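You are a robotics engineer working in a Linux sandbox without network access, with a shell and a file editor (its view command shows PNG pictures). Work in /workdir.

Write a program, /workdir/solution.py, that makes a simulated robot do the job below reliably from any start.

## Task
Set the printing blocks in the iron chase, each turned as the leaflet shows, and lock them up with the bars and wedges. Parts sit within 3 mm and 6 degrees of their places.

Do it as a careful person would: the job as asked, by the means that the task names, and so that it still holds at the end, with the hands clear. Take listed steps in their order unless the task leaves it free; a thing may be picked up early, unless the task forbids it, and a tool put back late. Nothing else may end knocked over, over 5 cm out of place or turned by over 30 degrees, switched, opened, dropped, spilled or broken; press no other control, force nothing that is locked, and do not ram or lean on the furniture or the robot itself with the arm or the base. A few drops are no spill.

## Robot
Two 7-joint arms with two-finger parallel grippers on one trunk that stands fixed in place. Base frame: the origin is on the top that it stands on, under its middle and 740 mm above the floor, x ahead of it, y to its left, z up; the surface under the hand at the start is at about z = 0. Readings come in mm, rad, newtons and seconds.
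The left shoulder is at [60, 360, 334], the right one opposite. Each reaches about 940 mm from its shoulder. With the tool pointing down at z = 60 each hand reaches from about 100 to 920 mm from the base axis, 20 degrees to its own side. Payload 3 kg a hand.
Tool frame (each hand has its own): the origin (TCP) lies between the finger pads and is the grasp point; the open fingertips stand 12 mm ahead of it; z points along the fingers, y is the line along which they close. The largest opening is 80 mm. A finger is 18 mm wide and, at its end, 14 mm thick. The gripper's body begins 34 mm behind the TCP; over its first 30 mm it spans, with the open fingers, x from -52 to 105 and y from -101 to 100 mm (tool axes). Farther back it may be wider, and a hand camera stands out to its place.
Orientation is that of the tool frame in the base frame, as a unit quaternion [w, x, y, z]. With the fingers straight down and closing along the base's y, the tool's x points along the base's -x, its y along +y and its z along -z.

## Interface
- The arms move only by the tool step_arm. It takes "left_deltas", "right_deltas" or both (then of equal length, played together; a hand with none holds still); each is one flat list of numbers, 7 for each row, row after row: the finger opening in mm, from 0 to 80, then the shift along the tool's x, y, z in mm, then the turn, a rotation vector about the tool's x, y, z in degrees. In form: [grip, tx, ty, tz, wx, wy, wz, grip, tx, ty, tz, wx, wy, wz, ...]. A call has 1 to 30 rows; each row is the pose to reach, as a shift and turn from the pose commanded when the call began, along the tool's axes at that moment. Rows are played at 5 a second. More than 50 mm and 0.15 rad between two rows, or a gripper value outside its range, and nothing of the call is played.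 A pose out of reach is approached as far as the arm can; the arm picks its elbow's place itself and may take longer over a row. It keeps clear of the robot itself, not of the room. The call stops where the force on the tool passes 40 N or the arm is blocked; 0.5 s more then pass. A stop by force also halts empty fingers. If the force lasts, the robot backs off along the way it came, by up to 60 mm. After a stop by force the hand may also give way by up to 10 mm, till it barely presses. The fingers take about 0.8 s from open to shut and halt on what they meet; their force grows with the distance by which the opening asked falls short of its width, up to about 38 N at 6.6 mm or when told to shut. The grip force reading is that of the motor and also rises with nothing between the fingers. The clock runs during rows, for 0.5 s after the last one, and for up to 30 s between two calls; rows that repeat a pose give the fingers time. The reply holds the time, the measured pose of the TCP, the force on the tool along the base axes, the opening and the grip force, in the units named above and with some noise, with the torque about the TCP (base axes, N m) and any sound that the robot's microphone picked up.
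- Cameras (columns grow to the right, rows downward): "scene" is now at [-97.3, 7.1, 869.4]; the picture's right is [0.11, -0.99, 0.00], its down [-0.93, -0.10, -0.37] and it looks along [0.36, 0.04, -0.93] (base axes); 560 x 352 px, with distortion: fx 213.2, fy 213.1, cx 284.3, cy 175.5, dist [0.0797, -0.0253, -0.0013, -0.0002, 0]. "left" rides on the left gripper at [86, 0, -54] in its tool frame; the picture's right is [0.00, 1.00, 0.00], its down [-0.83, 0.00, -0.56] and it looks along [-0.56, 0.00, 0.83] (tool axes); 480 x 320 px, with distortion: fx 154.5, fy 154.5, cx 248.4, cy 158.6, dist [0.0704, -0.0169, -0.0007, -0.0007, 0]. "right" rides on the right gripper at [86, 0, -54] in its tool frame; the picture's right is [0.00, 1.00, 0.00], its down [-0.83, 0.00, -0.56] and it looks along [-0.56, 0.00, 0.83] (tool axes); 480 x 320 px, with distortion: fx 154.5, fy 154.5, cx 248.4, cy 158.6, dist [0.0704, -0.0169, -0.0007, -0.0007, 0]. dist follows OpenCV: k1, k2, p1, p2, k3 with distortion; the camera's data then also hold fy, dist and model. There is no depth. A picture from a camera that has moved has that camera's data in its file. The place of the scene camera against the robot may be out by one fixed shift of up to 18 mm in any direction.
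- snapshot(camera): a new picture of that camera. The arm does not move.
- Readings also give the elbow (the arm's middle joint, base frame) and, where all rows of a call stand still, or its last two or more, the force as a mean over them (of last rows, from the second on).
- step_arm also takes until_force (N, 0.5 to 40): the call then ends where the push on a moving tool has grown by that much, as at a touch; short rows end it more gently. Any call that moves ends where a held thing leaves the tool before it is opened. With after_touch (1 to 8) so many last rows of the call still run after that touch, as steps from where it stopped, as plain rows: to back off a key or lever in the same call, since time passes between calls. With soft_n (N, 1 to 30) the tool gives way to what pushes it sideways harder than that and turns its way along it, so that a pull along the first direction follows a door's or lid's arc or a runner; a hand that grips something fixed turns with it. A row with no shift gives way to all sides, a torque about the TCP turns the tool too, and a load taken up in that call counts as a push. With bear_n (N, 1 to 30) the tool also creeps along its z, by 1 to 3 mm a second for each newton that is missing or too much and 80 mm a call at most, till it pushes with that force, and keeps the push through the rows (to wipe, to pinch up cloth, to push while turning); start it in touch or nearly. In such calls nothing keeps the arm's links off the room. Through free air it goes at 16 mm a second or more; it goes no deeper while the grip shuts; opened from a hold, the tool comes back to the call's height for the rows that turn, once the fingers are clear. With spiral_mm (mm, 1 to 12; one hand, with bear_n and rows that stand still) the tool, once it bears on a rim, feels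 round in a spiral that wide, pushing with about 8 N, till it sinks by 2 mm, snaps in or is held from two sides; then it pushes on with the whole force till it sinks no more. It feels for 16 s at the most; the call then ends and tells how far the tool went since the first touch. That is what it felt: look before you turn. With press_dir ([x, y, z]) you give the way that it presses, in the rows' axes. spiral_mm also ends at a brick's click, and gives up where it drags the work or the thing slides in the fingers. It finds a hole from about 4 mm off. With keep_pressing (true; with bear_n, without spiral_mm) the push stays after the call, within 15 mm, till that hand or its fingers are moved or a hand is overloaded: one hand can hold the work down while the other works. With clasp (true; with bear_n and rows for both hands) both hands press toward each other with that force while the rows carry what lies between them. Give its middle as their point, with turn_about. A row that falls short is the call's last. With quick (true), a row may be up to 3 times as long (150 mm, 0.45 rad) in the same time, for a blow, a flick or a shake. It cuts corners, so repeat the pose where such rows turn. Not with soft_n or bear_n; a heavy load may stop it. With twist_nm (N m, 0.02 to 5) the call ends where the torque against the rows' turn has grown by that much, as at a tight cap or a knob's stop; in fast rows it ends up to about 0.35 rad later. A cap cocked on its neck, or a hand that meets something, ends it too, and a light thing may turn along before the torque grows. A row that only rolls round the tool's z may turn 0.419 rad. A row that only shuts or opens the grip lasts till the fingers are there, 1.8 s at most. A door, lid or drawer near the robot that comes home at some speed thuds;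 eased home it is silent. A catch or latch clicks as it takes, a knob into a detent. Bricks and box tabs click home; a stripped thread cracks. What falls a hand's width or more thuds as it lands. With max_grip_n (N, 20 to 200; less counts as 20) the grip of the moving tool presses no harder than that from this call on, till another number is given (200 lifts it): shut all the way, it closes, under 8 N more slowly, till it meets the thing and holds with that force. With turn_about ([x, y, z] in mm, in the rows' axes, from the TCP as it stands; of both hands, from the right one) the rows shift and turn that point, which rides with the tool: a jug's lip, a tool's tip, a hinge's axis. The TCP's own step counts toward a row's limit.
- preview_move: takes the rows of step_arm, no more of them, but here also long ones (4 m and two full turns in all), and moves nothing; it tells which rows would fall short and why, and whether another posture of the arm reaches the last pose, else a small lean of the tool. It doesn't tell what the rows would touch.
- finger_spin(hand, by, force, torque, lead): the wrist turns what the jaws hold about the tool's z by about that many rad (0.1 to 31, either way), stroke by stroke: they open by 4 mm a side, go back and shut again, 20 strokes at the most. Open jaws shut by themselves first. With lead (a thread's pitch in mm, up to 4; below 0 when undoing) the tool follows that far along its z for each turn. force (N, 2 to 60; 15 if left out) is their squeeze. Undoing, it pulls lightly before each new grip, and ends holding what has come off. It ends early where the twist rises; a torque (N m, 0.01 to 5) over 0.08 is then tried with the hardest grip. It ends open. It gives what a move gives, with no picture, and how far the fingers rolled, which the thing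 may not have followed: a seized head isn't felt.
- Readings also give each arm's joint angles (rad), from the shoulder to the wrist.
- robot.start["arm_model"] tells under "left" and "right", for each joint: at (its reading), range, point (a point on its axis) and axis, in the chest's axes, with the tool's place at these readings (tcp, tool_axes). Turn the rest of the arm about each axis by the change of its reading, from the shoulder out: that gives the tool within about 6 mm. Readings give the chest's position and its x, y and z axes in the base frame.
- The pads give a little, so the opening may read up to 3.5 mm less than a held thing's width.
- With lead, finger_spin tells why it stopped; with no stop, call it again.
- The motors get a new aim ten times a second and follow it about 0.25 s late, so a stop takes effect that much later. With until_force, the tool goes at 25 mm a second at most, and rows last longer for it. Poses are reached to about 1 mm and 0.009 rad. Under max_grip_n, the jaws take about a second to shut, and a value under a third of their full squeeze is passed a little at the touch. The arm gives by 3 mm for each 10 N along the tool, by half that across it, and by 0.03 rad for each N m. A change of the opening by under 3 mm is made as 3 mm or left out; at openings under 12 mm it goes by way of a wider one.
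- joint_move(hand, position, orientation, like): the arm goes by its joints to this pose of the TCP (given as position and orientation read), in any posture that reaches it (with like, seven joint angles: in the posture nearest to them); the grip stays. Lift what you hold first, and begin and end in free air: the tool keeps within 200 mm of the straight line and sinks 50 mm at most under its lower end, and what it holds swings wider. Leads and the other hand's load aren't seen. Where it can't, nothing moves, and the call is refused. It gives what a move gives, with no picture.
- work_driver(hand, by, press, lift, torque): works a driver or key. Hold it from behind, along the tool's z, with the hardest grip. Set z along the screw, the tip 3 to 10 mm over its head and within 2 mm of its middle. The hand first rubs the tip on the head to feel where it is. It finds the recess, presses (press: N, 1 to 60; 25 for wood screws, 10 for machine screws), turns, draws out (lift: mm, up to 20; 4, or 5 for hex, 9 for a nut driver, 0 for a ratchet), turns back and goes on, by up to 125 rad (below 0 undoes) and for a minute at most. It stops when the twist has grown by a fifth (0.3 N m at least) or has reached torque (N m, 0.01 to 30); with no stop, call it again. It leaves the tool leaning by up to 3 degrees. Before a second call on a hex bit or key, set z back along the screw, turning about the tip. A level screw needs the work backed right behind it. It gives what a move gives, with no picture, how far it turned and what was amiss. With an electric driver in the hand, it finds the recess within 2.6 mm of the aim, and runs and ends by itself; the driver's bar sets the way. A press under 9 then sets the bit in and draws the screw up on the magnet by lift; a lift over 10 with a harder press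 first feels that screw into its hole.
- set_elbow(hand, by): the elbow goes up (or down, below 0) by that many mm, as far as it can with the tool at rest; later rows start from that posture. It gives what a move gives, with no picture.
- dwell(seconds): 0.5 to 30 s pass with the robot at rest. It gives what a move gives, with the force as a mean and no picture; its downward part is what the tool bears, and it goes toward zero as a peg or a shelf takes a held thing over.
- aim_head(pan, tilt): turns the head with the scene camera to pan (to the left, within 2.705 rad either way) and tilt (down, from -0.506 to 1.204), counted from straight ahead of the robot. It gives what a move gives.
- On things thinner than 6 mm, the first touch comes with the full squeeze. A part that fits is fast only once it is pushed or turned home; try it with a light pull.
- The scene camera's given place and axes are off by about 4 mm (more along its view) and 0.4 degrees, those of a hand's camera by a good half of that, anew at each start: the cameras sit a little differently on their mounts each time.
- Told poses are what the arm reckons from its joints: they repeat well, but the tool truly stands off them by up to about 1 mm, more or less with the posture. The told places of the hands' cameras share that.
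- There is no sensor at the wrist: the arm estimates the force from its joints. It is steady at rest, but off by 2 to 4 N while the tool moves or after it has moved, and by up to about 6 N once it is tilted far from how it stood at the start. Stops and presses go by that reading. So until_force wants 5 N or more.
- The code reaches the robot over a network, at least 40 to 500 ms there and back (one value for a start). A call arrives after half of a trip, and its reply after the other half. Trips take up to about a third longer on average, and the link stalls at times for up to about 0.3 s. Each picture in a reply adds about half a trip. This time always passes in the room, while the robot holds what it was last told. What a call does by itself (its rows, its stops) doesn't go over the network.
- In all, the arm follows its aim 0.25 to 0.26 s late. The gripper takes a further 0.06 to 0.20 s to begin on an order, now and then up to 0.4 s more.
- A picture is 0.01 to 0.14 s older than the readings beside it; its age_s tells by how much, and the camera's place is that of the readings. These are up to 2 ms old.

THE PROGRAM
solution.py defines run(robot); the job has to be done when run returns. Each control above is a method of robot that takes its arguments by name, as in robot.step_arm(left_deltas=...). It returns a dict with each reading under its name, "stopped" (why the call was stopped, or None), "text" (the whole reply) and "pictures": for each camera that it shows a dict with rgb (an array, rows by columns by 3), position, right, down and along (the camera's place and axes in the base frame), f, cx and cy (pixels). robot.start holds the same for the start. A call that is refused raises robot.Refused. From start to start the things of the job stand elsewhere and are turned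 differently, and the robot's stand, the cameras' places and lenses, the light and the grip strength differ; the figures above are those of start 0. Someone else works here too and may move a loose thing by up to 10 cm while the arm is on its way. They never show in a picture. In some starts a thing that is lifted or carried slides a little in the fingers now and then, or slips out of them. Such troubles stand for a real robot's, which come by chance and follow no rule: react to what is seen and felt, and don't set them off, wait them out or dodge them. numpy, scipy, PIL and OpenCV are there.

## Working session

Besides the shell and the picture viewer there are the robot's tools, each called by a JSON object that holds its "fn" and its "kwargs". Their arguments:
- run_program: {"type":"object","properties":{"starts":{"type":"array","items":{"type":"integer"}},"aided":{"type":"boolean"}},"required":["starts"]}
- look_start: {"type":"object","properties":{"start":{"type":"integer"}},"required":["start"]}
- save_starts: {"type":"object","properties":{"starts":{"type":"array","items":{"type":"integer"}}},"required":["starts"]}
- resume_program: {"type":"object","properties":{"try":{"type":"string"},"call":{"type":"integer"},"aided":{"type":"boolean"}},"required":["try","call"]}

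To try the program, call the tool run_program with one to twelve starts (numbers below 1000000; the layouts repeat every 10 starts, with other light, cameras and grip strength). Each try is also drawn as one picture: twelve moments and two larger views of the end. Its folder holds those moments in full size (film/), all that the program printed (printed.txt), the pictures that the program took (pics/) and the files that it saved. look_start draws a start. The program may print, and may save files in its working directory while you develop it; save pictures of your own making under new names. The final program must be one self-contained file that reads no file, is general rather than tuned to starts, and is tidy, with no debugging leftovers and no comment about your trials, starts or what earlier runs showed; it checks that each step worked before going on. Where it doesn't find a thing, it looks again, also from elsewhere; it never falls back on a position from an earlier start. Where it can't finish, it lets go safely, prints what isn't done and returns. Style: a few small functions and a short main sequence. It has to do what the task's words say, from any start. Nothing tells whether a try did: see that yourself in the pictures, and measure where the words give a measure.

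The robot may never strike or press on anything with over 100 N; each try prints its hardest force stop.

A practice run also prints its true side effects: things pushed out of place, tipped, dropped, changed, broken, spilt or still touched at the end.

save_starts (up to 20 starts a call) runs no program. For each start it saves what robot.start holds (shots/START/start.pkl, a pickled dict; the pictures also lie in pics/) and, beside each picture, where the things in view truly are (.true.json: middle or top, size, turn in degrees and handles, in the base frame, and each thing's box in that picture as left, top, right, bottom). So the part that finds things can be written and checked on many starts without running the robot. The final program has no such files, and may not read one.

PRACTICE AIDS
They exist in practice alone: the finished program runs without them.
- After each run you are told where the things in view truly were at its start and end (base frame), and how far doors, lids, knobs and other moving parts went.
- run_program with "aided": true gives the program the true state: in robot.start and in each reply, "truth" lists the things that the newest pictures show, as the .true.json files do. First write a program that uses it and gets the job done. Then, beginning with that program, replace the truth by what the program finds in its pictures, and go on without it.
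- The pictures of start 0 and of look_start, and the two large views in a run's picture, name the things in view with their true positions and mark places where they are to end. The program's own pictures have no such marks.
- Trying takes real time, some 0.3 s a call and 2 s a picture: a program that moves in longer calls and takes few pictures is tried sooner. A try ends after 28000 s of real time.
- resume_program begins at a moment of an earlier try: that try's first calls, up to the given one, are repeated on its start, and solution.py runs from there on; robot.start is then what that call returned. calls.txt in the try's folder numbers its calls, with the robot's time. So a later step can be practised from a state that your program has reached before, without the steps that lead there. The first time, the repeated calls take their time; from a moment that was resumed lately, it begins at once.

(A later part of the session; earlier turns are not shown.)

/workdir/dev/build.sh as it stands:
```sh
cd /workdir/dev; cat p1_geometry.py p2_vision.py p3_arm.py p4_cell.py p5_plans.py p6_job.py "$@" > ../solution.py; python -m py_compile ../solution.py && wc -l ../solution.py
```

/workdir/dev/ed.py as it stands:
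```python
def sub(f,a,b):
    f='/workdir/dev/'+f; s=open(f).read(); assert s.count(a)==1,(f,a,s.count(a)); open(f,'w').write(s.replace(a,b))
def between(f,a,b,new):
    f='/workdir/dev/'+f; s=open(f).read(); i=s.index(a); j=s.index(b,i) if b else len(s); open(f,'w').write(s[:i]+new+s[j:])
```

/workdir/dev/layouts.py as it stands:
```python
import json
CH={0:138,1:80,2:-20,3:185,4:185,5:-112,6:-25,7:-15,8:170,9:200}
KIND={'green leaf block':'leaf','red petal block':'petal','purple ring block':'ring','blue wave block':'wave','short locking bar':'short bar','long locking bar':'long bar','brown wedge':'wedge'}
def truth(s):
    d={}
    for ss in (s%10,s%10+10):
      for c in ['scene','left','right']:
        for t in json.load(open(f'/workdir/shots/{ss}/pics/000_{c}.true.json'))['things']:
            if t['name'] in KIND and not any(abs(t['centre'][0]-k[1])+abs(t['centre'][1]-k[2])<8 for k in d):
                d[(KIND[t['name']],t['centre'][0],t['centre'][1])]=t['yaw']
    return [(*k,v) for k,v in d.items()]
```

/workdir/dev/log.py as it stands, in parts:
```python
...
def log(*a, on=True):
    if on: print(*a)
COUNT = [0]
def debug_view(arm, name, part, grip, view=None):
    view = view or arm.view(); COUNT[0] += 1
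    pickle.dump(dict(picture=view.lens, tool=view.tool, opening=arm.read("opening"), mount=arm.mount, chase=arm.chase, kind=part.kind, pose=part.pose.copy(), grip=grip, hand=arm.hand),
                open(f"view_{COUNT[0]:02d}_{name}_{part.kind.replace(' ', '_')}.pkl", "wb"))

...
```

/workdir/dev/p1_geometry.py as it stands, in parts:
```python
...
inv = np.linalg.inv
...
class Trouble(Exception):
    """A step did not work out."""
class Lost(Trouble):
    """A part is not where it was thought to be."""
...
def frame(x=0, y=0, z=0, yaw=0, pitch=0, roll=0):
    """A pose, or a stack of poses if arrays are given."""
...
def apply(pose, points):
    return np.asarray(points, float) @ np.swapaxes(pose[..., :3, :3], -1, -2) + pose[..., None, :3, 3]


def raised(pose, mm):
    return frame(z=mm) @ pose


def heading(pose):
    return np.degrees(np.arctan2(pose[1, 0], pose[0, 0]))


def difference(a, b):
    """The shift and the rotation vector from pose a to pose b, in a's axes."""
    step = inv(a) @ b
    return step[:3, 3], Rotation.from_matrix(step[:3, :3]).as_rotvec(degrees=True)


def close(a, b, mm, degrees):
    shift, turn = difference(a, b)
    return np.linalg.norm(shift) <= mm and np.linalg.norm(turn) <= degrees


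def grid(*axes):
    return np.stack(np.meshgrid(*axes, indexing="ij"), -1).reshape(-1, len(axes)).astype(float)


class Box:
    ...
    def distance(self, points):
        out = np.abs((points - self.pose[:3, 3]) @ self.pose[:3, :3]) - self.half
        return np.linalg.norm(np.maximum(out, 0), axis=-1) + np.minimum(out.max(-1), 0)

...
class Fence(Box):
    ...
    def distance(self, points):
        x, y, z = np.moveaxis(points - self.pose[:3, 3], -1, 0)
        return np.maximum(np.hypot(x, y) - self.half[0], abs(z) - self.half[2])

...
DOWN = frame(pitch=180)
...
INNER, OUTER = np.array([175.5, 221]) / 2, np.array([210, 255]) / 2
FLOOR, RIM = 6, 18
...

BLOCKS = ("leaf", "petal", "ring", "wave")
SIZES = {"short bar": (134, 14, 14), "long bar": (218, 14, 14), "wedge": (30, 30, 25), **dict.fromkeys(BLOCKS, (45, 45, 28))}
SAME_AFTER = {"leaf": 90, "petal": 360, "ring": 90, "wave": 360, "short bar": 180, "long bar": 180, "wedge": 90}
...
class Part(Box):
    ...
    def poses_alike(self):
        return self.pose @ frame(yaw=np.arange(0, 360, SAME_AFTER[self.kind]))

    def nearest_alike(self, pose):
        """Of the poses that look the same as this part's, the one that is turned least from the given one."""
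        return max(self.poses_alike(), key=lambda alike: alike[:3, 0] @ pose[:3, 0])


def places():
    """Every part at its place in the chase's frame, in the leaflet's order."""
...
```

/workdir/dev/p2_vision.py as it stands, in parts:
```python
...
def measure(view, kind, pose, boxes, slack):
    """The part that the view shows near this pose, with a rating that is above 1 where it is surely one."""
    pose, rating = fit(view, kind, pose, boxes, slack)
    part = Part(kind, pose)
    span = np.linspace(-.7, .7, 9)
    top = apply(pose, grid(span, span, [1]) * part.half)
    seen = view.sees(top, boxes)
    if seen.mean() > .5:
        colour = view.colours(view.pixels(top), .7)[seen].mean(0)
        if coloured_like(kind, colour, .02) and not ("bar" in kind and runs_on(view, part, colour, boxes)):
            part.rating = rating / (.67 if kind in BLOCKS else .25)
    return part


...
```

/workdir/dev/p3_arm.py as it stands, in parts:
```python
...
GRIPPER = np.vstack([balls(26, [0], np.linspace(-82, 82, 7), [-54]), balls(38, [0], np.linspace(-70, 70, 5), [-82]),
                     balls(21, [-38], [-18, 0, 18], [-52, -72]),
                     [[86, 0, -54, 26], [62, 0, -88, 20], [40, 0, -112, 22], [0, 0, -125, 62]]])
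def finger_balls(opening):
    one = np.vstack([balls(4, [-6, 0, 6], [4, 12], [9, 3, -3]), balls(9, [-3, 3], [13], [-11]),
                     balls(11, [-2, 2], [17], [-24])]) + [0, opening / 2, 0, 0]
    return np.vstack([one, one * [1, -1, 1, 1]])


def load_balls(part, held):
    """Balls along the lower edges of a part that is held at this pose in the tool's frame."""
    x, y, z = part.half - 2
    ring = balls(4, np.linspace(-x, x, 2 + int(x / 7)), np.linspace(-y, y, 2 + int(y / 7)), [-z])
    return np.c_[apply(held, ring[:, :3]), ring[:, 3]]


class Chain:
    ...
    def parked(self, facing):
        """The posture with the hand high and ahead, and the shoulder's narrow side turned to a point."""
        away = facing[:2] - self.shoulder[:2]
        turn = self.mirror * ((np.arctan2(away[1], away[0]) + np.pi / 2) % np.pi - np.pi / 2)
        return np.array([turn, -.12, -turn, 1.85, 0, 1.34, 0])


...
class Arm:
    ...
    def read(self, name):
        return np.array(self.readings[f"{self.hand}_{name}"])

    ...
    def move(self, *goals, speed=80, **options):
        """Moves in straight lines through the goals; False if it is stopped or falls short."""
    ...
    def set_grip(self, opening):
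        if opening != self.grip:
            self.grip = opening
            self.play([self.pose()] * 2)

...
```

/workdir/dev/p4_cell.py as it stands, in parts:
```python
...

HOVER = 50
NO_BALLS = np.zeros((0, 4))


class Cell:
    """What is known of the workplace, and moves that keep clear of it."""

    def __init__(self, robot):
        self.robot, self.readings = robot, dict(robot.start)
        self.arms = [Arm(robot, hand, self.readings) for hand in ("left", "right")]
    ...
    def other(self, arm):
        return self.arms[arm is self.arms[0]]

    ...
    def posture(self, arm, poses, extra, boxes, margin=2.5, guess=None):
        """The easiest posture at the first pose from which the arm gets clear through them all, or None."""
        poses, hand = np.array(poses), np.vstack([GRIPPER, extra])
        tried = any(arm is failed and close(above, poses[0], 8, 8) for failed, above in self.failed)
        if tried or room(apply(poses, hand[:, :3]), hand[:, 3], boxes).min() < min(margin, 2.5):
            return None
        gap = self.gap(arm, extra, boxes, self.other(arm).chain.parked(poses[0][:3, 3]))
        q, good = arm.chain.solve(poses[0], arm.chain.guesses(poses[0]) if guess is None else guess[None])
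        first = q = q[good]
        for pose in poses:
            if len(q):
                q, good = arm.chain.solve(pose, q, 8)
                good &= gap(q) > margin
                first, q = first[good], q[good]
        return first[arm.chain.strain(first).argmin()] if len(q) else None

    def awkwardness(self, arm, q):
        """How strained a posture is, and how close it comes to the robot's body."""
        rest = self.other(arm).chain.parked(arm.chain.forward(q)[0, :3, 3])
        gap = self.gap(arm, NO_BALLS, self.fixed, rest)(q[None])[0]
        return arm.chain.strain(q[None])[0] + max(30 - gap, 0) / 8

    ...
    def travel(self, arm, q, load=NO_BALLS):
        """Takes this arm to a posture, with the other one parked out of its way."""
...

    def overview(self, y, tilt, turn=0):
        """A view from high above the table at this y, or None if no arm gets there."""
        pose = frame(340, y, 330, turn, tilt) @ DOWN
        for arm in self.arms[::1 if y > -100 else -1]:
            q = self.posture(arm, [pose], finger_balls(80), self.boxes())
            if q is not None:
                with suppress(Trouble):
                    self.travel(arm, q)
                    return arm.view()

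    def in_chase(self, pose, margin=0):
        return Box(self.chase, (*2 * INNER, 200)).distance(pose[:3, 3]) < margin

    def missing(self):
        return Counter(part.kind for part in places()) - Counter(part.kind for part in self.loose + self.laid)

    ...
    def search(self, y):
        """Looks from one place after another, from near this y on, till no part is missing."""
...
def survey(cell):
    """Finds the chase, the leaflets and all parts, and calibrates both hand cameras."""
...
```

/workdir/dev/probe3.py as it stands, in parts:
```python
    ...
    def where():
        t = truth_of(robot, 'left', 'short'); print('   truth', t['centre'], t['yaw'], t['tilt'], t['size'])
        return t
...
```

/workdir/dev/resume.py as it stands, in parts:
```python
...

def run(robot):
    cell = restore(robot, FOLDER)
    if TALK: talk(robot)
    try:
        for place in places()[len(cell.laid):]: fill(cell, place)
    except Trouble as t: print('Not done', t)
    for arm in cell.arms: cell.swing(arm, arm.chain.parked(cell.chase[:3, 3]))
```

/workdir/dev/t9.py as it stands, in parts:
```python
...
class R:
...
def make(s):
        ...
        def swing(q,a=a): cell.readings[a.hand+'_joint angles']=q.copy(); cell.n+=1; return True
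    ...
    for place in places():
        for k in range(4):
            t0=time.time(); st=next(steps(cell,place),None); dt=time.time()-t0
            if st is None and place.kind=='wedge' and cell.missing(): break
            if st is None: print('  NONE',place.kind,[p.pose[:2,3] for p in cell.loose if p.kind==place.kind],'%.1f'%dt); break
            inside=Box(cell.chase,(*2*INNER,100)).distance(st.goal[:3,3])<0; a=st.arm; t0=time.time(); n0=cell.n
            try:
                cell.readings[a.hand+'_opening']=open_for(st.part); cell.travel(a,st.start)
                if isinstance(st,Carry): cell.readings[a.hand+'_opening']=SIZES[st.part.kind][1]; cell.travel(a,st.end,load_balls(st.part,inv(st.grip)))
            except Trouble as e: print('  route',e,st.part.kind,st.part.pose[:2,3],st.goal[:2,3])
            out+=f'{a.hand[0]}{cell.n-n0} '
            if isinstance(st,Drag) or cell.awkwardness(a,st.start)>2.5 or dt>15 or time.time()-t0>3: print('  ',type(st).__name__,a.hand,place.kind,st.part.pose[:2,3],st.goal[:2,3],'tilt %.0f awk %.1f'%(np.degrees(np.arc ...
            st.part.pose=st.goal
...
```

```bash
cd /workdir/dev; cat > p5_plans.py <<'E'


# ---------------------------------------------------------------- plans

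TIP, TILTS = 12, (0, 15, -15, 30, 45, -30, 53)
DEPTHS = {"wedge": 10, **dict.fromkeys(BARS, 7), **dict.fromkeys(BLOCKS, 13)}
BAR_HOLDS = {"short bar": (0, -45, 45), "long bar": (-28, 28, -80, 80)}

# An arm takes a part with the tool at grip (in the part's frame) to the goal pose, in these postures above both.
Carry = namedtuple("Carry", "arm part grip goal start end")
# An arm draws a part over the table: pinched, or with shut fingertips on its top if the opening is 0.
Drag = namedtuple("Drag", "arm part grip opening goal start")


def grips(kind, tilts, holds=None, every=90):
    """Poses of the tool, in a part's frame, that hold it by its upper part."""
    shifts, turns = (BAR_HOLDS[kind][:holds], (0, 180)) if kind in BARS else ([0], range(0, 360, every))
    for tilt, shift, turn in product(tilts, shifts, turns):
        height = SIZES[kind][2] / 2 - DEPTHS[kind] + 5 * abs(np.sin(np.radians(tilt)))
        yield frame(0, 0, height, turn) @ frame(shift, pitch=tilt) @ DOWN @ frame(z=-TIP)


def touch(kind, x=0, turn=0, tilt=0):
    """The pose of the tool, in a part's frame, with the shut fingertips (or their low edge) on its top."""
    return frame(x, 0, SIZES[kind][2] / 2, turn, tilt) @ DOWN @ frame(7 * np.sign(tilt), 0, -TIP)


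def open_for(part, grip):
    return round(2 * np.abs(grip[:3, 1]) @ part.half) + 12


def reach(cell, arm, part, tool, opening, onward=(), **options):
    """The posture above a part from which the tool gets to this pose at it and to the onward ones; or None."""
    poses = [above(tool), above(tool, 20), tool, *onward]
    return cell.posture(arm, poses, finger_balls(opening), cell.boxes(part), **options)


def homeward(kind):
    """Along which of the chase's axes a part is pushed against its neighbours."""
    return np.array({"wedge": (0, 0), "long bar": (1, 0)}.get(kind, (1, 1)))


def landings(cell, arm, place, grip):
    """Poses for a part beside its place that leave room for the fingers, each with the posture above it."""
    for pose in place.poses_alike():
        closing = np.round(np.abs((pose @ grip)[:2, 1]))
        if place.kind == "wedge" and closing @ np.abs(place.pose[:2, 0]) > .5:
            continue
        short_of = homeward(place.kind) * np.where(closing, 18.5, 6)
        over_rim = max(RIM + 1.3 + TIP - (pose @ grip)[2, 3], 0)
        goal = arm.chase @ frame(*-short_of, over_rim) @ pose
        tools = [above(goal @ grip), raised(arm.chase @ pose @ grip, TIP), goal @ grip]
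        end = cell.posture(arm, tools, NO_BALLS, cell.boxes())
        if end is not None:
            yield goal, end


def carries_to(cell, place, part, pose):
    """The ways to take a part, were it at this pose, straight to its place."""
    for arm, grip in product(cell.arms, grips(part.kind, [0], 1)):
        start = reach(cell, arm, part, pose @ grip, open_for(part, grip))
        if start is not None:
            yield from (Carry(arm, part, grip, goal, start, end) for goal, end in landings(cell, arm, place, grip))


def effort(cell, carry):
    """How awkward a carry is: strained postures, much turning, little room for the fingers."""
    fingers = finger_balls(open_for(carry.part, carry.grip))
    centres = apply(carry.part.pose @ carry.grip, fingers[:, :3])
    tight = max(15 - min(box.distance(centres).min() - 4 for box in cell.boxes(carry.part)), 0)
    awkward = cell.awkwardness(carry.arm, carry.start) + cell.awkwardness(carry.arm, carry.end)
    return awkward + .1 * np.abs(carry.end - carry.start).sum() + .15 * tight


def leeway(cell, part, pose):
    """How far a part at this pose is from the chase and from all else."""
    outline = apply(pose, grid(np.linspace(-1, 1, 11), [-1, 0, 1], [0]) * part.half)
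    boxes = [box for box in cell.boxes(part) if not isinstance(box, Fence)] + [Box(cell.chase, (*2 * OUTER, 60))]
    return min(box.distance(outline).min() for box in boxes)


def pick_ups(cell, part, pose):
    """The arms, grips and postures above it with which a part at this pose can be picked up."""
    for grip, arm in product(grips(part.kind, TILTS), cell.arms):
        start = reach(cell, arm, part, pose @ grip, open_for(part, grip))
        if start is not None:
            yield arm, grip, start


def handovers(cell, place, part):
    """Free spots on the table from which a part can be taken to its place, nearest ones first."""
    spots = grid(np.arange(130, 480, 35), cell.chase[1, 3] + np.arange(-420, 421, 35))
    for x, y in sorted(spots, key=lambda spot: np.linalg.norm(spot - part.pose[:2, 3])):
        for pose in frame(x, y, part.half[2], np.array([0, 90])):
            around = [frame(dx, dy) @ pose for dx, dy in ((-25, -25), (-25, 25), (15, 0))]
            if leeway(cell, part, pose) > 25 and all(any(carries_to(cell, place, part, near)) for near in around):
                yield pose


def ferries(cell, place, part):
    """The ways to take a part to a spot from which it can be taken to its place."""
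    options = list(pick_ups(cell, part, part.pose))
    options.sort(key=lambda way: cell.awkwardness(way[0], way[2]) + 3 * way[1][2, 2])
    turns = (0, 180) if part.kind in BARS else (0, 90, 180, 270)
    for some in filter(None, (options[:2], options[2:])):
        for spot in handovers(cell, place, part):
            for (arm, grip, start), turn in product(some, turns):
                goal = spot @ frame(yaw=turn)
                end = reach(cell, arm, part, goal @ grip, open_for(part, grip), margin=5)
                if end is not None and cell.awkwardness(arm, end) < 3:
                    yield Carry(arm, part, grip, goal, start, end)


def purchases(cell, part):
    """The arms, grips, openings and postures with which a part can be drawn along; pinches come first."""
    pinches = [(grip, open_for(part, grip)) for grip in grips(part.kind, TILTS, every=10)]
    touches = [(touch(part.kind, x, turn, tilt), 0) for x in {0, *BAR_HOLDS.get(part.kind, ())}
               for tilt in TILTS for turn in range(0, 360, 30)]
    for holds in (pinches, touches):
        found = [(arm, grip, opening, reach(cell, arm, part, part.pose @ grip, opening))
                 for (grip, opening), arm in product(holds, cell.arms)]
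        found = [hold for hold in found if hold[3] is not None]
        yield from sorted(found, key=lambda hold: cell.awkwardness(hold[0], hold[3]) + 3 * hold[1][2, 2])


def drags(cell, part):
    """The ways to draw a part that can't be picked up to where it can."""
    margin, ways = min(leeway(cell, part, part.pose) - 1, 5), []
    for mm, angle in product((40, 70, 110), np.radians(np.arange(0, 360, 30))):
        way = np.linspace(part.pose, frame(mm * np.cos(angle), mm * np.sin(angle)) @ part.pose, 7)
        if all(leeway(cell, part, pose) > margin for pose in way[1:]) and leeway(cell, part, way[-1]) > 15:
            if any(cell.awkwardness(arm, start) < 2.5 for arm, _, start in pick_ups(cell, part, way[-1])):
                ways.append(way)
    for arm, grip, opening, start in purchases(cell, part):
        for way in ways:
            onward = [*way[2::2] @ grip, above(way[-1] @ grip)]
            if reach(cell, arm, part, part.pose @ grip, opening, onward, guess=start) is not None:
                yield Drag(arm, part, grip, opening, way[-1], start)


def steps(cell, place):
    """The ways to get a loose part to this place or at least nearer to it, best ones first."""
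    strays = [part for part in cell.loose if cell.in_chase(part.pose, 25)]
    parts = strays or [part for part in cell.loose if part.kind == place.kind]
    direct = [way for part in parts if part.kind == place.kind for way in carries_to(cell, place, part, part.pose)]
    yield from sorted(direct, key=lambda carry: effort(cell, carry))
    for part in parts:
        yield from ferries(cell, next(own for own in [place] + PLACES if own.kind == part.kind), part)
    for part in parts:
        yield from drags(cell, part)
E
cat > p6_job.py <<'E'


# ---------------------------------------------------------------- handling

def look_at(cell, arm, part, mm=8):
    """Brings the poses of a part under the hand and of its loose neighbours up to date."""
    view = arm.view()
    debug_view(arm, 'look', part, None, view)
    nearby = [other for other in cell.loose if other is not part and other.distance(arm.pose()[:3, 3]) < 130]
    for one in [part] + nearby:
        seen = measure(view, one.kind, one.pose, cell.boxes(one), (mm, mm, 0, 4 if one.kind in BARS else 12, 0, 0))
        log("  look", one.kind, np.r_[difference(one.pose, seen.pose)][[0, 1, 5]], "rating %.2f" % seen.rating, on=one is part)
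        if seen.rating > 1:
            one.pose = seen.pose
        elif one is part:
            raise Lost(part, "is not where it was")


def approach(cell, arm, part, grip, opening, start):
    """Takes the hand above a part, and looks where exactly it lies and whether there is still room to get at it."""
    arm.set_grip(opening)
    cell.travel(arm, start)
    look_at(cell, arm, part)
    if reach(cell, arm, part, part.pose @ grip, opening, margin=0, guess=arm.read("joint angles")) is None:
        cell.failed.append((arm, arm.pose()))
        raise Trouble(f"there is no room to get at the {part.kind} this way")


def lower(cell, arm, pose, short=2):
    """Goes down along the fingers to a pose; if something is in the way, goes up again and remembers it."""
    high = above(pose, arm.pose()[2, 3] - pose[2, 3])
    arm.move(high)
    arm.move(pose, until_force=10)
    log("  lower", np.r_[difference(pose, arm.pose())], str(arm.readings["stopped"])[:16])
    if not close(arm.pose(), pose, 2 + short, 3):
        arm.move(high)
        cell.failed.append((arm, above(pose)))
        raise Trouble("something is in the way")


def let_go(arm, part):
    arm.held = None
    arm.set_grip(max(SIZES[part.kind][1], arm.read("opening")) + 5)
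    arm.move(above(arm.pose()))


def pick_up(cell, arm, part, grip, start):
    approach(cell, arm, part, grip, open_for(part, grip), start)
    lower(cell, arm, part.pose @ grip)
    arm.set_grip(0)
    log("  grip", arm.read("opening"), arm.read("grasp_force"))
    if not arm.holds(part):
        let_go(arm, part)
        raise Lost(part, "did not come between the fingers")
    arm.held = part
    arm.move(raised(arm.pose(), 3), above(arm.pose()))


def thread_in(cell, arm, grip, goal):
    """Dips one end of the long bar into the chase and feels for the wall; returns its pose between the walls."""
    lower(cell, arm, goal @ frame(-4, 0, 5, pitch=4) @ grip, 5)
    arm.move(goal @ frame(5, 0, 5, pitch=4) @ grip, speed=5, until_force=7)
    along = (inv(goal) @ arm.pose() @ inv(grip))[0, 3]
    log("  wall at", along, str(arm.readings["stopped"])[:16], arm.read("contact_force"))
    return goal @ frame(along - .8)


def set_down(cell, arm, grip, goal, end):
    part = arm.held
    cell.travel(arm, end, load_balls(part, inv(grip)))
    if part.kind not in BLOCKS: debug_view(arm, 'held', part, grip)
    if part.kind == "long bar" and cell.in_chase(goal):
        goal = thread_in(cell, arm, grip, goal)
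    lower(cell, arm, goal @ grip, 7)
    let_go(arm, part)
    part.pose = goal.copy()


def put_back(cell, arm, grip, start):
    """Sets the held part down where it came from, or else gently where it is."""
    part = arm.held
    try:
        set_down(cell, arm, grip, part.pose, start)
    finally:
        if arm.held:
            arm.move(raised(arm.pose(), TIP - arm.pose()[2, 3]), until_force=8)
            part.pose = arm.pose() @ inv(grip)
            let_go(arm, part)


def carry(cell, arm, part, grip, goal, start, end):
    """Takes a part to the goal; if that fails, puts it back."""
    pick_up(cell, arm, part, grip, start)
    try:
        set_down(cell, arm, grip, goal, end)
    finally:
        if arm.held:
            put_back(cell, arm, grip, start)


def bear_on(arm, tool, mm):
    """Sets the shut fingertips down at a pose and aims so many mm deeper; returns how far over the pose they stay."""
    arm.move(above(tool, arm.pose()[2, 3] - tool[2, 3]))
    arm.move(raised(tool, 3), until_force=10)
    arm.move(raised(arm.pose(), -3 - mm), speed=10, until_force=26)
    log("  bear", np.r_[difference(tool, arm.pose())], str(arm.readings["stopped"])[:16], arm.read("contact_force"))
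    return arm.pose()[2, 3] - tool[2, 3]


def draw(arm, part, grip, poses, speed):
    """Bears on a part's top and takes it along through these poses; returns how far it stands proud."""
    proud = bear_on(arm, part.pose @ grip, 2.7)
    arm.move(*[raised(pose @ grip, proud) for pose in poses], speed=speed, until_force=20)
    log("  draw", np.r_[difference(poses[-1] @ grip, arm.pose())], str(arm.readings["stopped"])[:16], arm.read("contact_force"))
    moved = arm.pose() @ inv(grip)
    part.pose = frame(*moved[:2, 3], part.pose[2, 3], heading(moved))
    arm.move(raised(arm.pose(), 6), above(raised(arm.pose(), 3)))
    return proud


def shove(arm, part, grip, goal):
    """Sets the shut fingertips on the rim behind a bar and pushes it along to the goal."""
    proud = bear_on(arm, part.pose @ grip @ frame(3.5), 2.5)
    arm.move(raised(goal @ grip @ frame(-1.5), proud), speed=15, until_force=20)
    log("  shove", np.r_[difference(goal @ grip, arm.pose())], str(arm.readings["stopped"])[:16], arm.read("contact_force"))
    part.pose = goal @ frame(*difference(goal @ grip, arm.pose())[0][0] * grip[:2, 0])
    back = arm.pose() @ frame(2.5)
    arm.move(back, above(back, HOVER + 3))
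    return proud


def drag(cell, arm, part, grip, opening, goal, start):
    shift = goal @ inv(part.pose)
    approach(cell, arm, part, grip, opening, start)
    if opening:
        lower(cell, arm, part.pose @ grip)
        arm.set_grip(0)
        log("  pinch", arm.read("opening"), arm.read("grasp_force"))
        arm.move(raised(arm.pose(), 2), raised(shift @ arm.pose(), 2), until_force=15)
        part.pose = shift @ part.pose
        let_go(arm, part)
    else:
        draw(arm, part, grip, [shift @ part.pose], 8)
    look_at(cell, arm, part, 16)


def goal_for(arm, part, place):
    return Part(place.kind, arm.chase @ place.pose).nearest_alike(part.pose)


def working_poses(place):
    """Where the shut fingertips work on a part at this place: on its top, or behind a bar with the camera outside."""
    if place.kind not in BARS:
        return [place.pose @ touch(place.kind, turn=turn) for turn in (0, 90, 180, 270)]
    x, y = place.pose[:2, 1] * np.sign(place.pose[:2, 1].sum())
    return [frame(*place.pose[:2, 3] - (16 * x, 16 * y), RIM, 90 * y) @ DOWN @ frame(z=-TIP)]


def go_above(cell, part, place):
    """Takes the nearest hand that can work a part into its place above it; returns the arm and the tool's pose on it."""
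    alike = place.nearest_alike(inv(cell.chase) @ part.pose)
    ways = product(cell.arms, [inv(alike) @ tool for tool in working_poses(place)])
    for arm, grip in sorted(ways, key=lambda way: np.linalg.norm(np.r_[difference(way[0].pose(), part.pose @ way[1])])):
        tools = [above(part.pose @ grip), part.pose @ grip, goal_for(arm, part, place) @ grip]
        q = cell.posture(arm, tools, NO_BALLS, cell.boxes(part), margin=0)
        if q is not None:
            arm.set_grip(0)
            cell.travel(arm, q)
            return arm, grip
    raise Trouble(f"no hand gets above the {part.kind}")


def slide_home(cell, part, place):
    """Slides a block or bar that lies beside its place till it is seen to sit there."""
    part.pose[2, 3] = place.pose[2, 3]
    arm, grip = go_above(cell, part, place)
    goal, toward = goal_for(arm, part, place), arm.chase[:2, :2] @ homeward(part.kind)
    look_at(cell, arm, part)
    for tolerance in (1.5, 2, 2.5):
        log("  off", np.r_[difference(goal, part.pose)][[0, 1, 5]])
        if part.kind in BLOCKS:
            proud = draw(arm, part, grip, [frame(*toward * mm) @ goal for mm in (-1, 2.2)], 20)
        else:
            proud = shove(arm, part, grip, goal)
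        look_at(cell, arm, part)
        # The short bar goes the rest of its way lengthwise when the long one is pushed against its end.
        lengthwise = frame(difference(goal, part.pose)[0][0] * (part.kind in BARS))
        if proud < 2 and close(part.pose, goal @ lengthwise, tolerance, 2.5):
            log("  home", np.r_[difference(goal, part.pose)][[0, 1, 5]])
            return
    raise Trouble(f"the {part.kind} does not go home")


def press_home(cell, part, place):
    """Presses a wedge down till it stands on the chase's floor."""
    arm, grip = go_above(cell, part, place)
    goal = goal_for(arm, part, place)
    proud = bear_on(arm, goal @ grip, 8)
    arm.move(above(goal @ grip, HOVER + 8))
    look_at(cell, arm, part, 4)
    log("  home", np.r_[difference(goal, part.pose)][[0, 1, 5]])
    if abs(proud) > 1.5 or not close(part.pose, goal, 3, 5):
        raise Trouble("the wedge does not go home")


# ---------------------------------------------------------------- the job's sequence

def belongs(cell, part, place):
    return part.kind == place.kind and close(part.pose, goal_for(cell, part, place), 32, 15)


def unfilled(cell, kinds):
    return [place for place in PLACES
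            if place.kind in kinds and not any(belongs(cell, part, place) for part in cell.laid)]


def advance(cell, place):
    """Does the next step toward filling a place; True once it is filled."""
    for part in cell.loose:
        if belongs(cell, part, place):
            (press_home if part.kind == "wedge" else slide_home)(cell, part, place)
            cell.loose.remove(part)
            cell.laid.append(part)
            return True
    step = next(steps(cell, place), None)
    if step is None:
        cell.failed.clear()
        cell.search(cell.chase[1, 3])
        raise Trouble(f"no {place.kind} can be reached")
    log(type(step).__name__, step.arm.hand, step.part.kind, step.part.pose[:2, 3], "->", step.goal[:3, 3], "tilt %.0f" % np.degrees(np.arccos(-step.grip[2, 2])), "t", cell.readings["time"])
    (carry if isinstance(step, Carry) else drag)(cell, *step)
    return False


def fill(cell, place):
    """Gets a part of the right kind to sit at this place."""
    for _ in range(16):
        try:
            if advance(cell, place):
                return
        except Trouble as trouble:
            print(f"Trying again: {trouble}.")
            if isinstance(trouble, Lost):
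                cell.loose.remove(trouble.part)
                cell.search(trouble.part.pose[1, 3])
    raise Trouble(f"a {place.kind} could not be set")


def inspect(cell):
    """Looks at the laid parts from two sides; those that are not seen at their places count as loose again."""
    for turn, (x, y) in ((0, (-20, 0)), (90, (20, -30))):
        cell.view_from(cell.chase @ frame(x, y, 130, turn) @ DOWN)


def run(robot):
    cell = Cell(robot)
    try:
        survey(cell)
        for kinds in (BLOCKS, BLOCKS + BARS, tuple(SIZES)):
            for place in unfilled(cell, kinds):
                fill(cell, place)
            inspect(cell)
            for place in unfilled(cell, kinds):
                fill(cell, place)
    except Trouble as trouble:
        print(f"Not done: {trouble}. Still to set: {', '.join(place.kind for place in unfilled(cell, SIZES))}.")
    for arm in cell.arms:
        with suppress(Trouble):
            cell.swing(arm, arm.chain.parked(cell.chase[:3, 3]))
E
python - <<'E'
from ed import *
between('p6_job.py','def inspect(cell)','def run(robot)','''def inspect(cell):
    """Looks at the laid parts from two sides; those that are not seen at their places count as loose again."""
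    views = [cell.view_from(cell.chase @ frame(x, y, 130, turn) @ DOWN) for x, y, turn in ((-20, 0, 0), (20, -30, 90))]
    for place, part in product(PLACES, list(cell.laid)):
        if belongs(cell, part, place):
            goal = goal_for(cell, part, place)
            seen = [measure(view, part.kind, goal, cell.boxes(part), (4, 4, 0, 4, 0, 0)) for view in views if view]
            log("inspect", part.kind, *["%s %.2f" % (np.r_[difference(goal, s.pose)][[0, 1, 5]], s.rating) for s in seen])
            if not any(one.rating > 1 and close(one.pose, goal, 2.5, 4) for one in seen):
                cell.laid.remove(part)
                cell.loose.append(part)


''')
between('p4_cell.py','    def overview(self','    def in_chase','''    def view_from(self, pose):
        """A view with a hand at this pose, or None if no arm gets there."""
        for arm in self.arms[::1 if pose[1, 3] > -100 else -1]:
            q = self.posture(arm, [pose], finger_balls(80), self.boxes())
            if q is not None:
                with suppress(Trouble):
                    self.travel(arm, q)
                    return arm.view()
        return None

    def overview(self, y, tilt, turn=0):
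        return self.view_from(frame(340, y, 330, turn, tilt) @ DOWN)

''')
sub('p4_cell.py','Counter(part.kind for part in places())','Counter(part.kind for part in PLACES)')
sub('p4_cell.py','''HOVER = 50
NO_BALLS = np.zeros((0, 4))

''','''HOVER = 50
NO_BALLS = np.zeros((0, 4))


def above(tool, mm=HOVER):
    """The pose, so many mm higher, from which the tool goes along its fingers to this one."""
    return tool @ frame(z=mm / tool[2, 2])

''')
sub('p4_cell.py',"close(above, poses[0], 8, 8) for failed, above in self.failed","close(pose, poses[0], 8, 8) for failed, pose in self.failed")
sub('p1_geometry.py','BLOCKS = ("leaf", "petal", "ring", "wave")\n','BLOCKS, BARS = ("leaf", "petal", "ring", "wave"), ("short bar", "long bar")\n')
s=open('p1_geometry.py').read(); open('p1_geometry.py','w').write(s+'\n\nPLACES = places()\n')
sub('p2_vision.py','("bar" in kind and runs_on','(kind in BARS and runs_on')
sub('t9.py','open_for(st.part)','(open_for(st.part,st.grip) if isinstance(st,Carry) else st.opening)')
sub('t9.py',"st.part.pose[:2,3],st.goal[:2,3])\n","st.part.pose[:2,3],st.goal[:2,3]); continue\n")
sub('t9.py',"for k in range(4)","for k in range(8)")
sub('t9.py',"print('  ',type(st).__name__,","print('  ',type(st).__name__,getattr(st,'opening',''),")
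sub('t9.py',"            if st is None and place.kind=='wedge' and cell.missing(): break\n","")
sub('log.py',"    view = view or arm.view(); COUNT[0] += 1\n","    if part.kind in BLOCKS: return\n    view = view or arm.view(); COUNT[0] += 1\n")
sub('resume.py',"""        for place in places()[len(cell.laid):]: fill(cell, place)
""","""        for kinds in (BLOCKS, BLOCKS + BARS, tuple(SIZES)):
            if not unfilled(cell, kinds): continue
            for place in unfilled(cell, kinds): fill(cell, place)
            inspect(cell)
            for place in unfilled(cell, kinds): fill(cell, place)
""")
E
(python t9.py 01234 > /tmp/a.txt 2>&1 &  python t9.py 56789 > /tmp/b.txt 2>&1; wait); cat /tmp/a.txt /tmp/b.txt | cut -c1-170 | head -70
```

```text
layout 0 18 {}
   Carry  right petal [ 24. 199.] [321.3 118.3] tilt 0 awk 4.1 0.0 0.8
   Drag 53 left wedge [ 128. -259.] [ 168. -259.] tilt 30 awk 0.5 1.5 0.0
   l3 r3 l3 l4 l3 l3 r4 r4 r5 l3 r3 r2 r2 r2 l3 l2 l2 r3 r2 r2 l2 l3 l3  17s
layout 1 17 {}
   Drag 0 right wedge [92.6 20.1] [112.6  54.8] tilt 45 awk 0.3 1.8 0.0
   r3 r2 r2 l3 l3 l3 r3 l3 l3 r5 l3 l3 r3 r2 l3 l2 r4 r2 l4 l4 r3 l3 r2 r4 l3  17s
layout 2 17 {}
   Carry  right petal [240. 334.] [353.1 -17.5] tilt 0 awk 3.0 0.1 0.0
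   Carry  left petal [  77. -178.] [308.2  27.6] tilt 0 awk 3.6 0.1 0.4
   Carry  left wave [ 279. -360.] [275.7  15.2] tilt 0 awk 2.7 0.2 0.0
  route the left arm finds no way wave [ -2. 205.] [130.  165.6]
  route the left arm finds no way wave [ -2. 205.] [130.  165.6]
   Carry  left wave [ -2. 205.] [130.  165.6] tilt 45 awk 4.0 0.4 0.1
   l2 l2 r3 l4 r3 l4 l2 r3 l3 l2 l3 l4 r3 l3 r3 l4 l2 r3 r2 l3 r3  16s
layout 3 17 {}
   Carry  left ring [   9. -161.] [270.  -55.1] tilt 15 awk 2.9 1.1 0.3
   Drag 0 right long bar [442. 228.] [462.  262.6] tilt 0 awk 0.0 3.5 0.0
   Carry  left wedge [ 121. -131.] [326.2  90.3] tilt 0 awk 2.6 0.0 0.0
   l2 r3 r2 l4 r3 l5 l3 l5 r3 l4 r3 r4 r3 l3 r3 l3 r3 l3 r3 l4 r3 r1 r4 r3 r2 r2 l3  35s
layout 4 17 {}
   Carry  right petal [ 91. 175.] [365.2 168.7] tilt 0 awk 3.1 0.2 0.0
  NONE petal [array([180., 360.])] 1.4
   Drag 0 left wave [173. 279.] [153.  244.4] tilt 53 awk 0.1 1.1 0.0
  route the left arm finds no way wedge [377.1  44.3] [375.   14.4]
   r2 r2 r3 l3 l3 r3 l3 r4 l5 l4 r3 r3 l3 r3 l2 r3 r2 r2 l4 r3 r2 r2 l2 r3  31s
layout 5 17 {}
   Carry  left ring [ 228. -264.] [ 307.9 -162.2] tilt 0 awk 3.3 0.1 0.0
   Carry  left wave [  70. -142.] [ 275.3 -129.8] tilt 0 awk 4.3 0.1 0.1
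   Carry  left wave [ 270.  -354.2] [ 275.5 -174.8] tilt 0 awk 3.0 0.1 0.0
   Carry  left wedge [  96. -205.] [ 130.  -179.2] tilt 15 awk 3.2 0.2 0.0
   r3 r4 r2 r2 l3 r3 l5 l3 l3 r3 r2 l4 r3 l3 l2 l3 r3 l3 l2 r3 l3  12s
layout 6 17 {}
   Carry  right petal [104. 198.] [364.7 -32. ] tilt 0 awk 3.2 0.1 0.1
   Carry  left petal [  38. -185.] [319.9  13.2] tilt 0 awk 3.8 0.0 0.1
   Carry  right wave [273. 356.] [262.5  26. ] tilt 0 awk 2.9 0.1 0.0
   r3 l3 r4 l3 r3 l4 l3 r3 r3 l3 r3 r4 r3 r3 l3 l2 r3 l4 r3 l3 l2  5s
layout 7 17 {}
   Carry  left petal [ 239. -361.] [364.7 -31.8] tilt 0 awk 4.2 0.1 0.0
   Drag 73 right petal [134.  21.] [134.  61.] tilt 30 awk 0.1 1.3 0.0
   Carry  left ring [ 201. -262.] [307. -64.] tilt 0 awk 2.7 0.1 0.0
   Drag 0 left short bar [497.  31.] [477.   -3.6] tilt 0 awk 0.0 2.5 0.0
   r2 l4 l4 l2 r3 l4 r3 r1 r3 r2 l3 r3 l3 r3 l3 r4 r3 l3 l4 l2 l2 r3 r2 l3 r4 r2  12s
layout 8 18 {}
   l2 r3 l3 r3 l3 r3 r2 l3 l5 l4 r3 r2 r3 r3 l3 r4 r3 r2 r2 r2 l4 l3  18s
layout 9 18 {}
   r2 r2 l3 l2 r3 r2 l4 l3 l2 r3 r2 l4 r3 l4 r3 r2 l4 r4 r2 r2 l3 r3  29s
```

```bash
cd /workdir/dev; cat > t16.py <<'E'
from t9 import *
s,x,y=int(sys.argv[1]),float(sys.argv[2]),float(sys.argv[3])
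cell=make(s); part=min(cell.loose,key=lambda p:np.hypot(p.pose[0,3]-x,p.pose[1,3]-y))
print(part.kind,heading(part.pose),'chase',cell.chase[:2,3],[(p.kind,p.pose[:2,3]) for p in cell.loose if p is not part and p.distance(part.pose[:3,3])<200])
names=['post%d'%i for i in range(5)]+['plate','foot','fence']+['collar']*4+['col']*4; names+=names[5:]+['wall','wall2','leaf','leaf']+['rim']*4
boxes=cell.boxes(part); names+=[p.kind for p in cell.loose if p is not part]
res=[]
for mode in('pinch','touch'):
  for tilt in (0,15,-15,30,-30,-38,45,53,60):
    for turn in range(0,360,10):
        if mode=='pinch': g=list(grips(part.kind,[tilt],every=10))[turn//10]; op=open_for(part,g)
        else: g=touch(part.kind,0,turn,tilt); op=0
        tool=part.pose@g; hand=np.vstack([GRIPPER,finger_balls(op)]); c=apply(np.array([above(tool),above(tool,20),tool]),hand[:,:3])
        gaps=[((b.distance(c)-hand[:,3]).min(),n,(b.distance(c)-hand[:,3]).min(0).argmin()) for b,n in zip(boxes,names)]+[((c[...,2]-hand[:,3]).min(),'table',0)]
        res.append((min(gaps),mode,tilt,turn,tool,op))
for mode in('pinch','touch'):
  for r in sorted([r for r in res if r[1]==mode],key=lambda r:-r[0][0])[:7]: print('%.1f %s #%d'%r[0],r[1:4],r[4][:3,2],[reach(cell,a,part,r[4],r[5]) is not None for a in cell.arms])
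E
python t16.py 4 180 360; python t16.py 1 92 20; python t16.py 4 173 279
```

```text
petal 34.00000000000001 chase [306.  189.4] [('petal', array([242., 475.])), ('petal', array([ 91., 175.])), ('ring', array([ 50., 546.])), ('wave', array([302., 349.])), ('wave', array([173., 279.]))]
-2.1 fence #18 ('pinch', 53, 350) [-0.7 -0.3 -0.6] [False, False]
-2.2 fence #18 ('pinch', 53, 0) [-0.7 -0.4 -0.6] [False, False]
-5.0 fence #12 ('pinch', -30, 170) [-0.5 -0.2 -0.9] [False, False]
-5.4 wave #13 ('pinch', 53, 340) [-0.8 -0.2 -0.6] [False, False]
-5.6 petal #16 ('pinch', 60, 0) [-0.7 -0.5 -0.5] [False, False]
-5.8 wave #12 ('pinch', 60, 350) [-0.8 -0.4 -0.5] [False, False]
-7.2 fence #37 ('pinch', 53, 10) [-0.6 -0.6 -0.6] [False, False]
6.0 fence #18 ('touch', 60, 0) [-0.7 -0.5 -0.5] [True, False]
3.7 petal #17 ('touch', 60, 10) [-0.6 -0.6 -0.5] [True, False]
3.0 wave #13 ('touch', 60, 350) [-0.8 -0.4 -0.5] [True, False]
1.8 petal #17 ('touch', 60, 20) [-0.5 -0.7 -0.5] [False, False]
-0.3 fence #12 ('touch', -38, 170) [-0.6 -0.3 -0.8] [False, False]
-1.4 wave #13 ('touch', 60, 340) [-0.8 -0.2 -0.5] [False, False]
-3.5 fence #12 ('touch', -38, 180) [-0.5 -0.3 -0.8] [False, False]
wedge -157.3193434747032 chase [306.8  89.4] [('wedge', array([111., -61.]))]
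-2.6 table #0 ('pinch', 60, 120) [-0.7  0.5 -0.5] [False, False]
-2.6 table #0 ('pinch', 60, 130) [-0.8  0.4 -0.5] [False, False]
-2.6 table #0 ('pinch', 60, 150) [-0.9  0.1 -0.5] [False, False]
-2.6 table #0 ('pinch', 60, 170) [-0.8 -0.2 -0.5] [False, False]
-2.6 table #0 ('pinch', 60, 180) [-0.8 -0.3 -0.5] [False, False]
-2.6 table #0 ('pinch', 60, 190) [-0.7 -0.5 -0.5] [False, False]
-2.6 table #0 ('pinch', 60, 140) [-0.8  0.3 -0.5] [False, False]
8.8 rim #13 ('touch', 60, 160) [-0.9 -0.  -0.5] [True, True]
8.8 post2 #18 ('touch', 60, 180) [-0.8 -0.3 -0.5] [True, True]
8.7 post2 #18 ('touch', 60, 130) [-0.8  0.4 -0.5] [True, True]
8.5 post2 #18 ('touch', 60, 190) [-0.7 -0.5 -0.5] [True, True]
8.4 rim #17 ('touch', 60, 140) [-0.8  0.3 -0.5] [True, True]
8.3 rim #17 ('touch', 60, 150) [-0.9  0.1 -0.5] [True, True]
8.2 rim #13 ('touch', 60, 170) [-0.8 -0.2 -0.5] [True, True]
wave -166.00000000000003 chase [306.  189.4] [('petal', array([180., 360.])), ('petal', array([242., 475.])), ('petal', array([ 91., 175.])), ('wave', array([302., 349.]))]
2.8 fence #18 ('pinch', 45, 150) [-0.7  0.2 -0.7] [True, True]
2.7 petal #47 ('pinch', -30, 330) [-0.5  0.1 -0.9] [False, True]
1.6 rim #24 ('pinch', 53, 150) [-0.8  0.2 -0.6] [False, False]
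-0.5 rim #59 ('pinch', -30, 320) [-0.4  0.2 -0.9] [False, False]
-0.6 petal #37 ('pinch', 45, 160) [-0.7  0.1 -0.7] [False, False]
-1.0 fence #12 ('pinch', -15, 320) [-0.2  0.1 -1. ] [False, False]
-1.3 rim #23 ('pinch', 45, 140) [-0.6  0.3 -0.7] [False, False]
14.1 fence #14 ('touch', -30, 310) [-0.4  0.3 -0.9] [False, True]
12.2 fence #12 ('touch', -30, 320) [-0.4  0.2 -0.9] [False, True]
11.4 rim #18 ('touch', -30, 300) [-0.3  0.4 -0.9] [False, True]
9.3 fence #12 ('touch', -30, 330) [-0.5  0.1 -0.9] [False, True]
8.1 rim #12 ('touch', 53, 150) [-0.8  0.2 -0.6] [True, True]
6.7 fence #12 ('touch', -30, 340) [-0.5  0.1 -0.9] [False, True]
5.4 table #0 ('touch', -38, 310) [-0.5  0.4 -0.8] [False, True]
```

```bash
cd /workdir/dev; python - <<'E'
from ed import *
sub('p5_plans.py','''        height = SIZES[kind][2] / 2 - DEPTHS[kind] + 5 * abs(np.sin(np.radians(tilt)))
        yield frame(0, 0, height, turn) @ frame(shift, pitch=tilt) @ DOWN @ frame(z=-TIP)
''','''        (_, width, height), lean = SIZES[kind], np.sin(np.radians(tilt))
        tip = frame(shift + .22 * width * lean, 0, height / 2 - DEPTHS[kind] + 5 * abs(lean), pitch=tilt)
        yield frame(yaw=turn) @ tip @ DOWN @ frame(z=-TIP)
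''')
sub('p5_plans.py','(0, 15, -15, 30, 45, -30, 53)','(0, 15, -15, 30, 45, -30, 53, 58)')
sub('t16.py','(0,15,-15,30,-30,-38,45,53,60)','(0,15,-15,30,-30,-36,45,53,58)')
E
python t16.py 4 180 360 | head -8; python t16.py 1 92 20| head -8; python t16.py 4 173 279| head -8; python t16.py 2 -2 205 | head -8; python t16.py 4 377 44 | head -8
```

```text
petal 34.00000000000001 chase [306.  189.4] [('petal', array([242., 475.])), ('petal', array([ 91., 175.])), ('ring', array([ 50., 546.])), ('wave', array([302., 349.])), ('wave', array([173., 279.]))]
-0.2 fence #12 ('pinch', -30, 170) [-0.5 -0.2 -0.9] [False, False]
-0.6 petal #17 ('pinch', 53, 0) [-0.7 -0.4 -0.6] [False, False]
-3.4 fence #12 ('pinch', -30, 180) [-0.4 -0.3 -0.9] [False, False]
-4.7 wave #13 ('pinch', 53, 350) [-0.7 -0.3 -0.6] [False, False]
-4.9 petal #17 ('pinch', 58, 0) [-0.7 -0.5 -0.5] [False, False]
-5.2 table #0 ('pinch', -36, 100) [-0.4  0.4 -0.8] [False, False]
-5.2 table #0 ('pinch', -36, 170) [-0.5 -0.2 -0.8] [False, False]
wedge -157.3193434747032 chase [306.8  89.4] [('wedge', array([111., -61.]))]
-0.1 table #0 ('pinch', 58, 120) [-0.7  0.5 -0.5] [False, False]
-0.1 table #0 ('pinch', 58, 190) [-0.7 -0.5 -0.5] [False, False]
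-0.4 post2 #18 ('pinch', 58, 200) [-0.6 -0.6 -0.5] [False, False]
-1.1 rim #17 ('pinch', 58, 130) [-0.8  0.4 -0.5] [False, False]
-1.2 post2 #18 ('pinch', 58, 210) [-0.5 -0.7 -0.5] [False, False]
-2.0 post2 #18 ('pinch', 58, 220) [-0.4 -0.8 -0.5] [False, False]
-2.5 rim #13 ('pinch', 58, 180) [-0.8 -0.3 -0.5] [False, False]
wave -166.00000000000003 chase [306.  189.4] [('petal', array([180., 360.])), ('petal', array([242., 475.])), ('petal', array([ 91., 175.])), ('wave', array([302., 349.]))]
1.5 petal #47 ('pinch', -30, 340) [-0.5  0.1 -0.9] [False, False]
1.2 rim #57 ('pinch', -30, 330) [-0.5  0.1 -0.9] [False, False]
1.1 rim #16 ('pinch', 45, 160) [-0.7  0.1 -0.7] [False, False]
-1.0 fence #12 ('pinch', -15, 330) [-0.2  0.1 -1. ] [False, False]
-1.3 rim #23 ('pinch', 45, 150) [-0.7  0.2 -0.7] [False, False]
-2.1 rim #16 ('pinch', 45, 170) [-0.7 -0.  -0.7] [False, False]
-2.1 rim #16 ('pinch', 45, 180) [-0.7 -0.2 -0.7] [False, False]
wave -53.99999999999999 chase [306.4  -9.4] [('ring', array([192., 141.]))]
13.6 table #0 ('pinch', -15, 110) [ 0.1  0.2 -1. ] [False, False]
13.6 table #0 ('pinch', -15, 120) [ 0.1  0.2 -1. ] [False, False]
13.6 table #0 ('pinch', -15, 130) [ 0.1  0.3 -1. ] [False, False]
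13.6 table #0 ('pinch', -15, 150) [-0.   0.3 -1. ] [False, False]
13.6 table #0 ('pinch', -15, 170) [-0.1  0.2 -1. ] [False, True]
13.6 table #0 ('pinch', -15, 140) [ 0.   0.3 -1. ] [False, False]
13.6 table #0 ('pinch', -15, 160) [-0.1  0.2 -1. ] [False, False]
wedge 162.52480568418045 chase [306.  189.4] [('petal', array([470.,  15.])), ('short bar', array([ 384., -101.])), ('wedge', array([464.,  92.])), ('wedge', array([456., 194.]))]
12.5 rim #34 ('pinch', 30, 110) [-0.   0.5 -0.9] [True, True]
9.5 rim #59 ('pinch', 30, 100) [ 0.1  0.5 -0.9] [True, True]
9.1 rim #34 ('pinch', 15, 110) [-0.   0.3 -1. ] [True, True]
9.1 rim #44 ('pinch', -15, 290) [-0.   0.3 -1. ] [True, True]
6.8 rim #37 ('pinch', 30, 120) [-0.1  0.5 -0.9] [True, True]
6.1 rim #34 ('pinch', 0, 110) [ 0. -0. -1.] [True, True]
6.1 rim #44 ('pinch', 0, 290) [-0.  0. -1.] [True, True]
```

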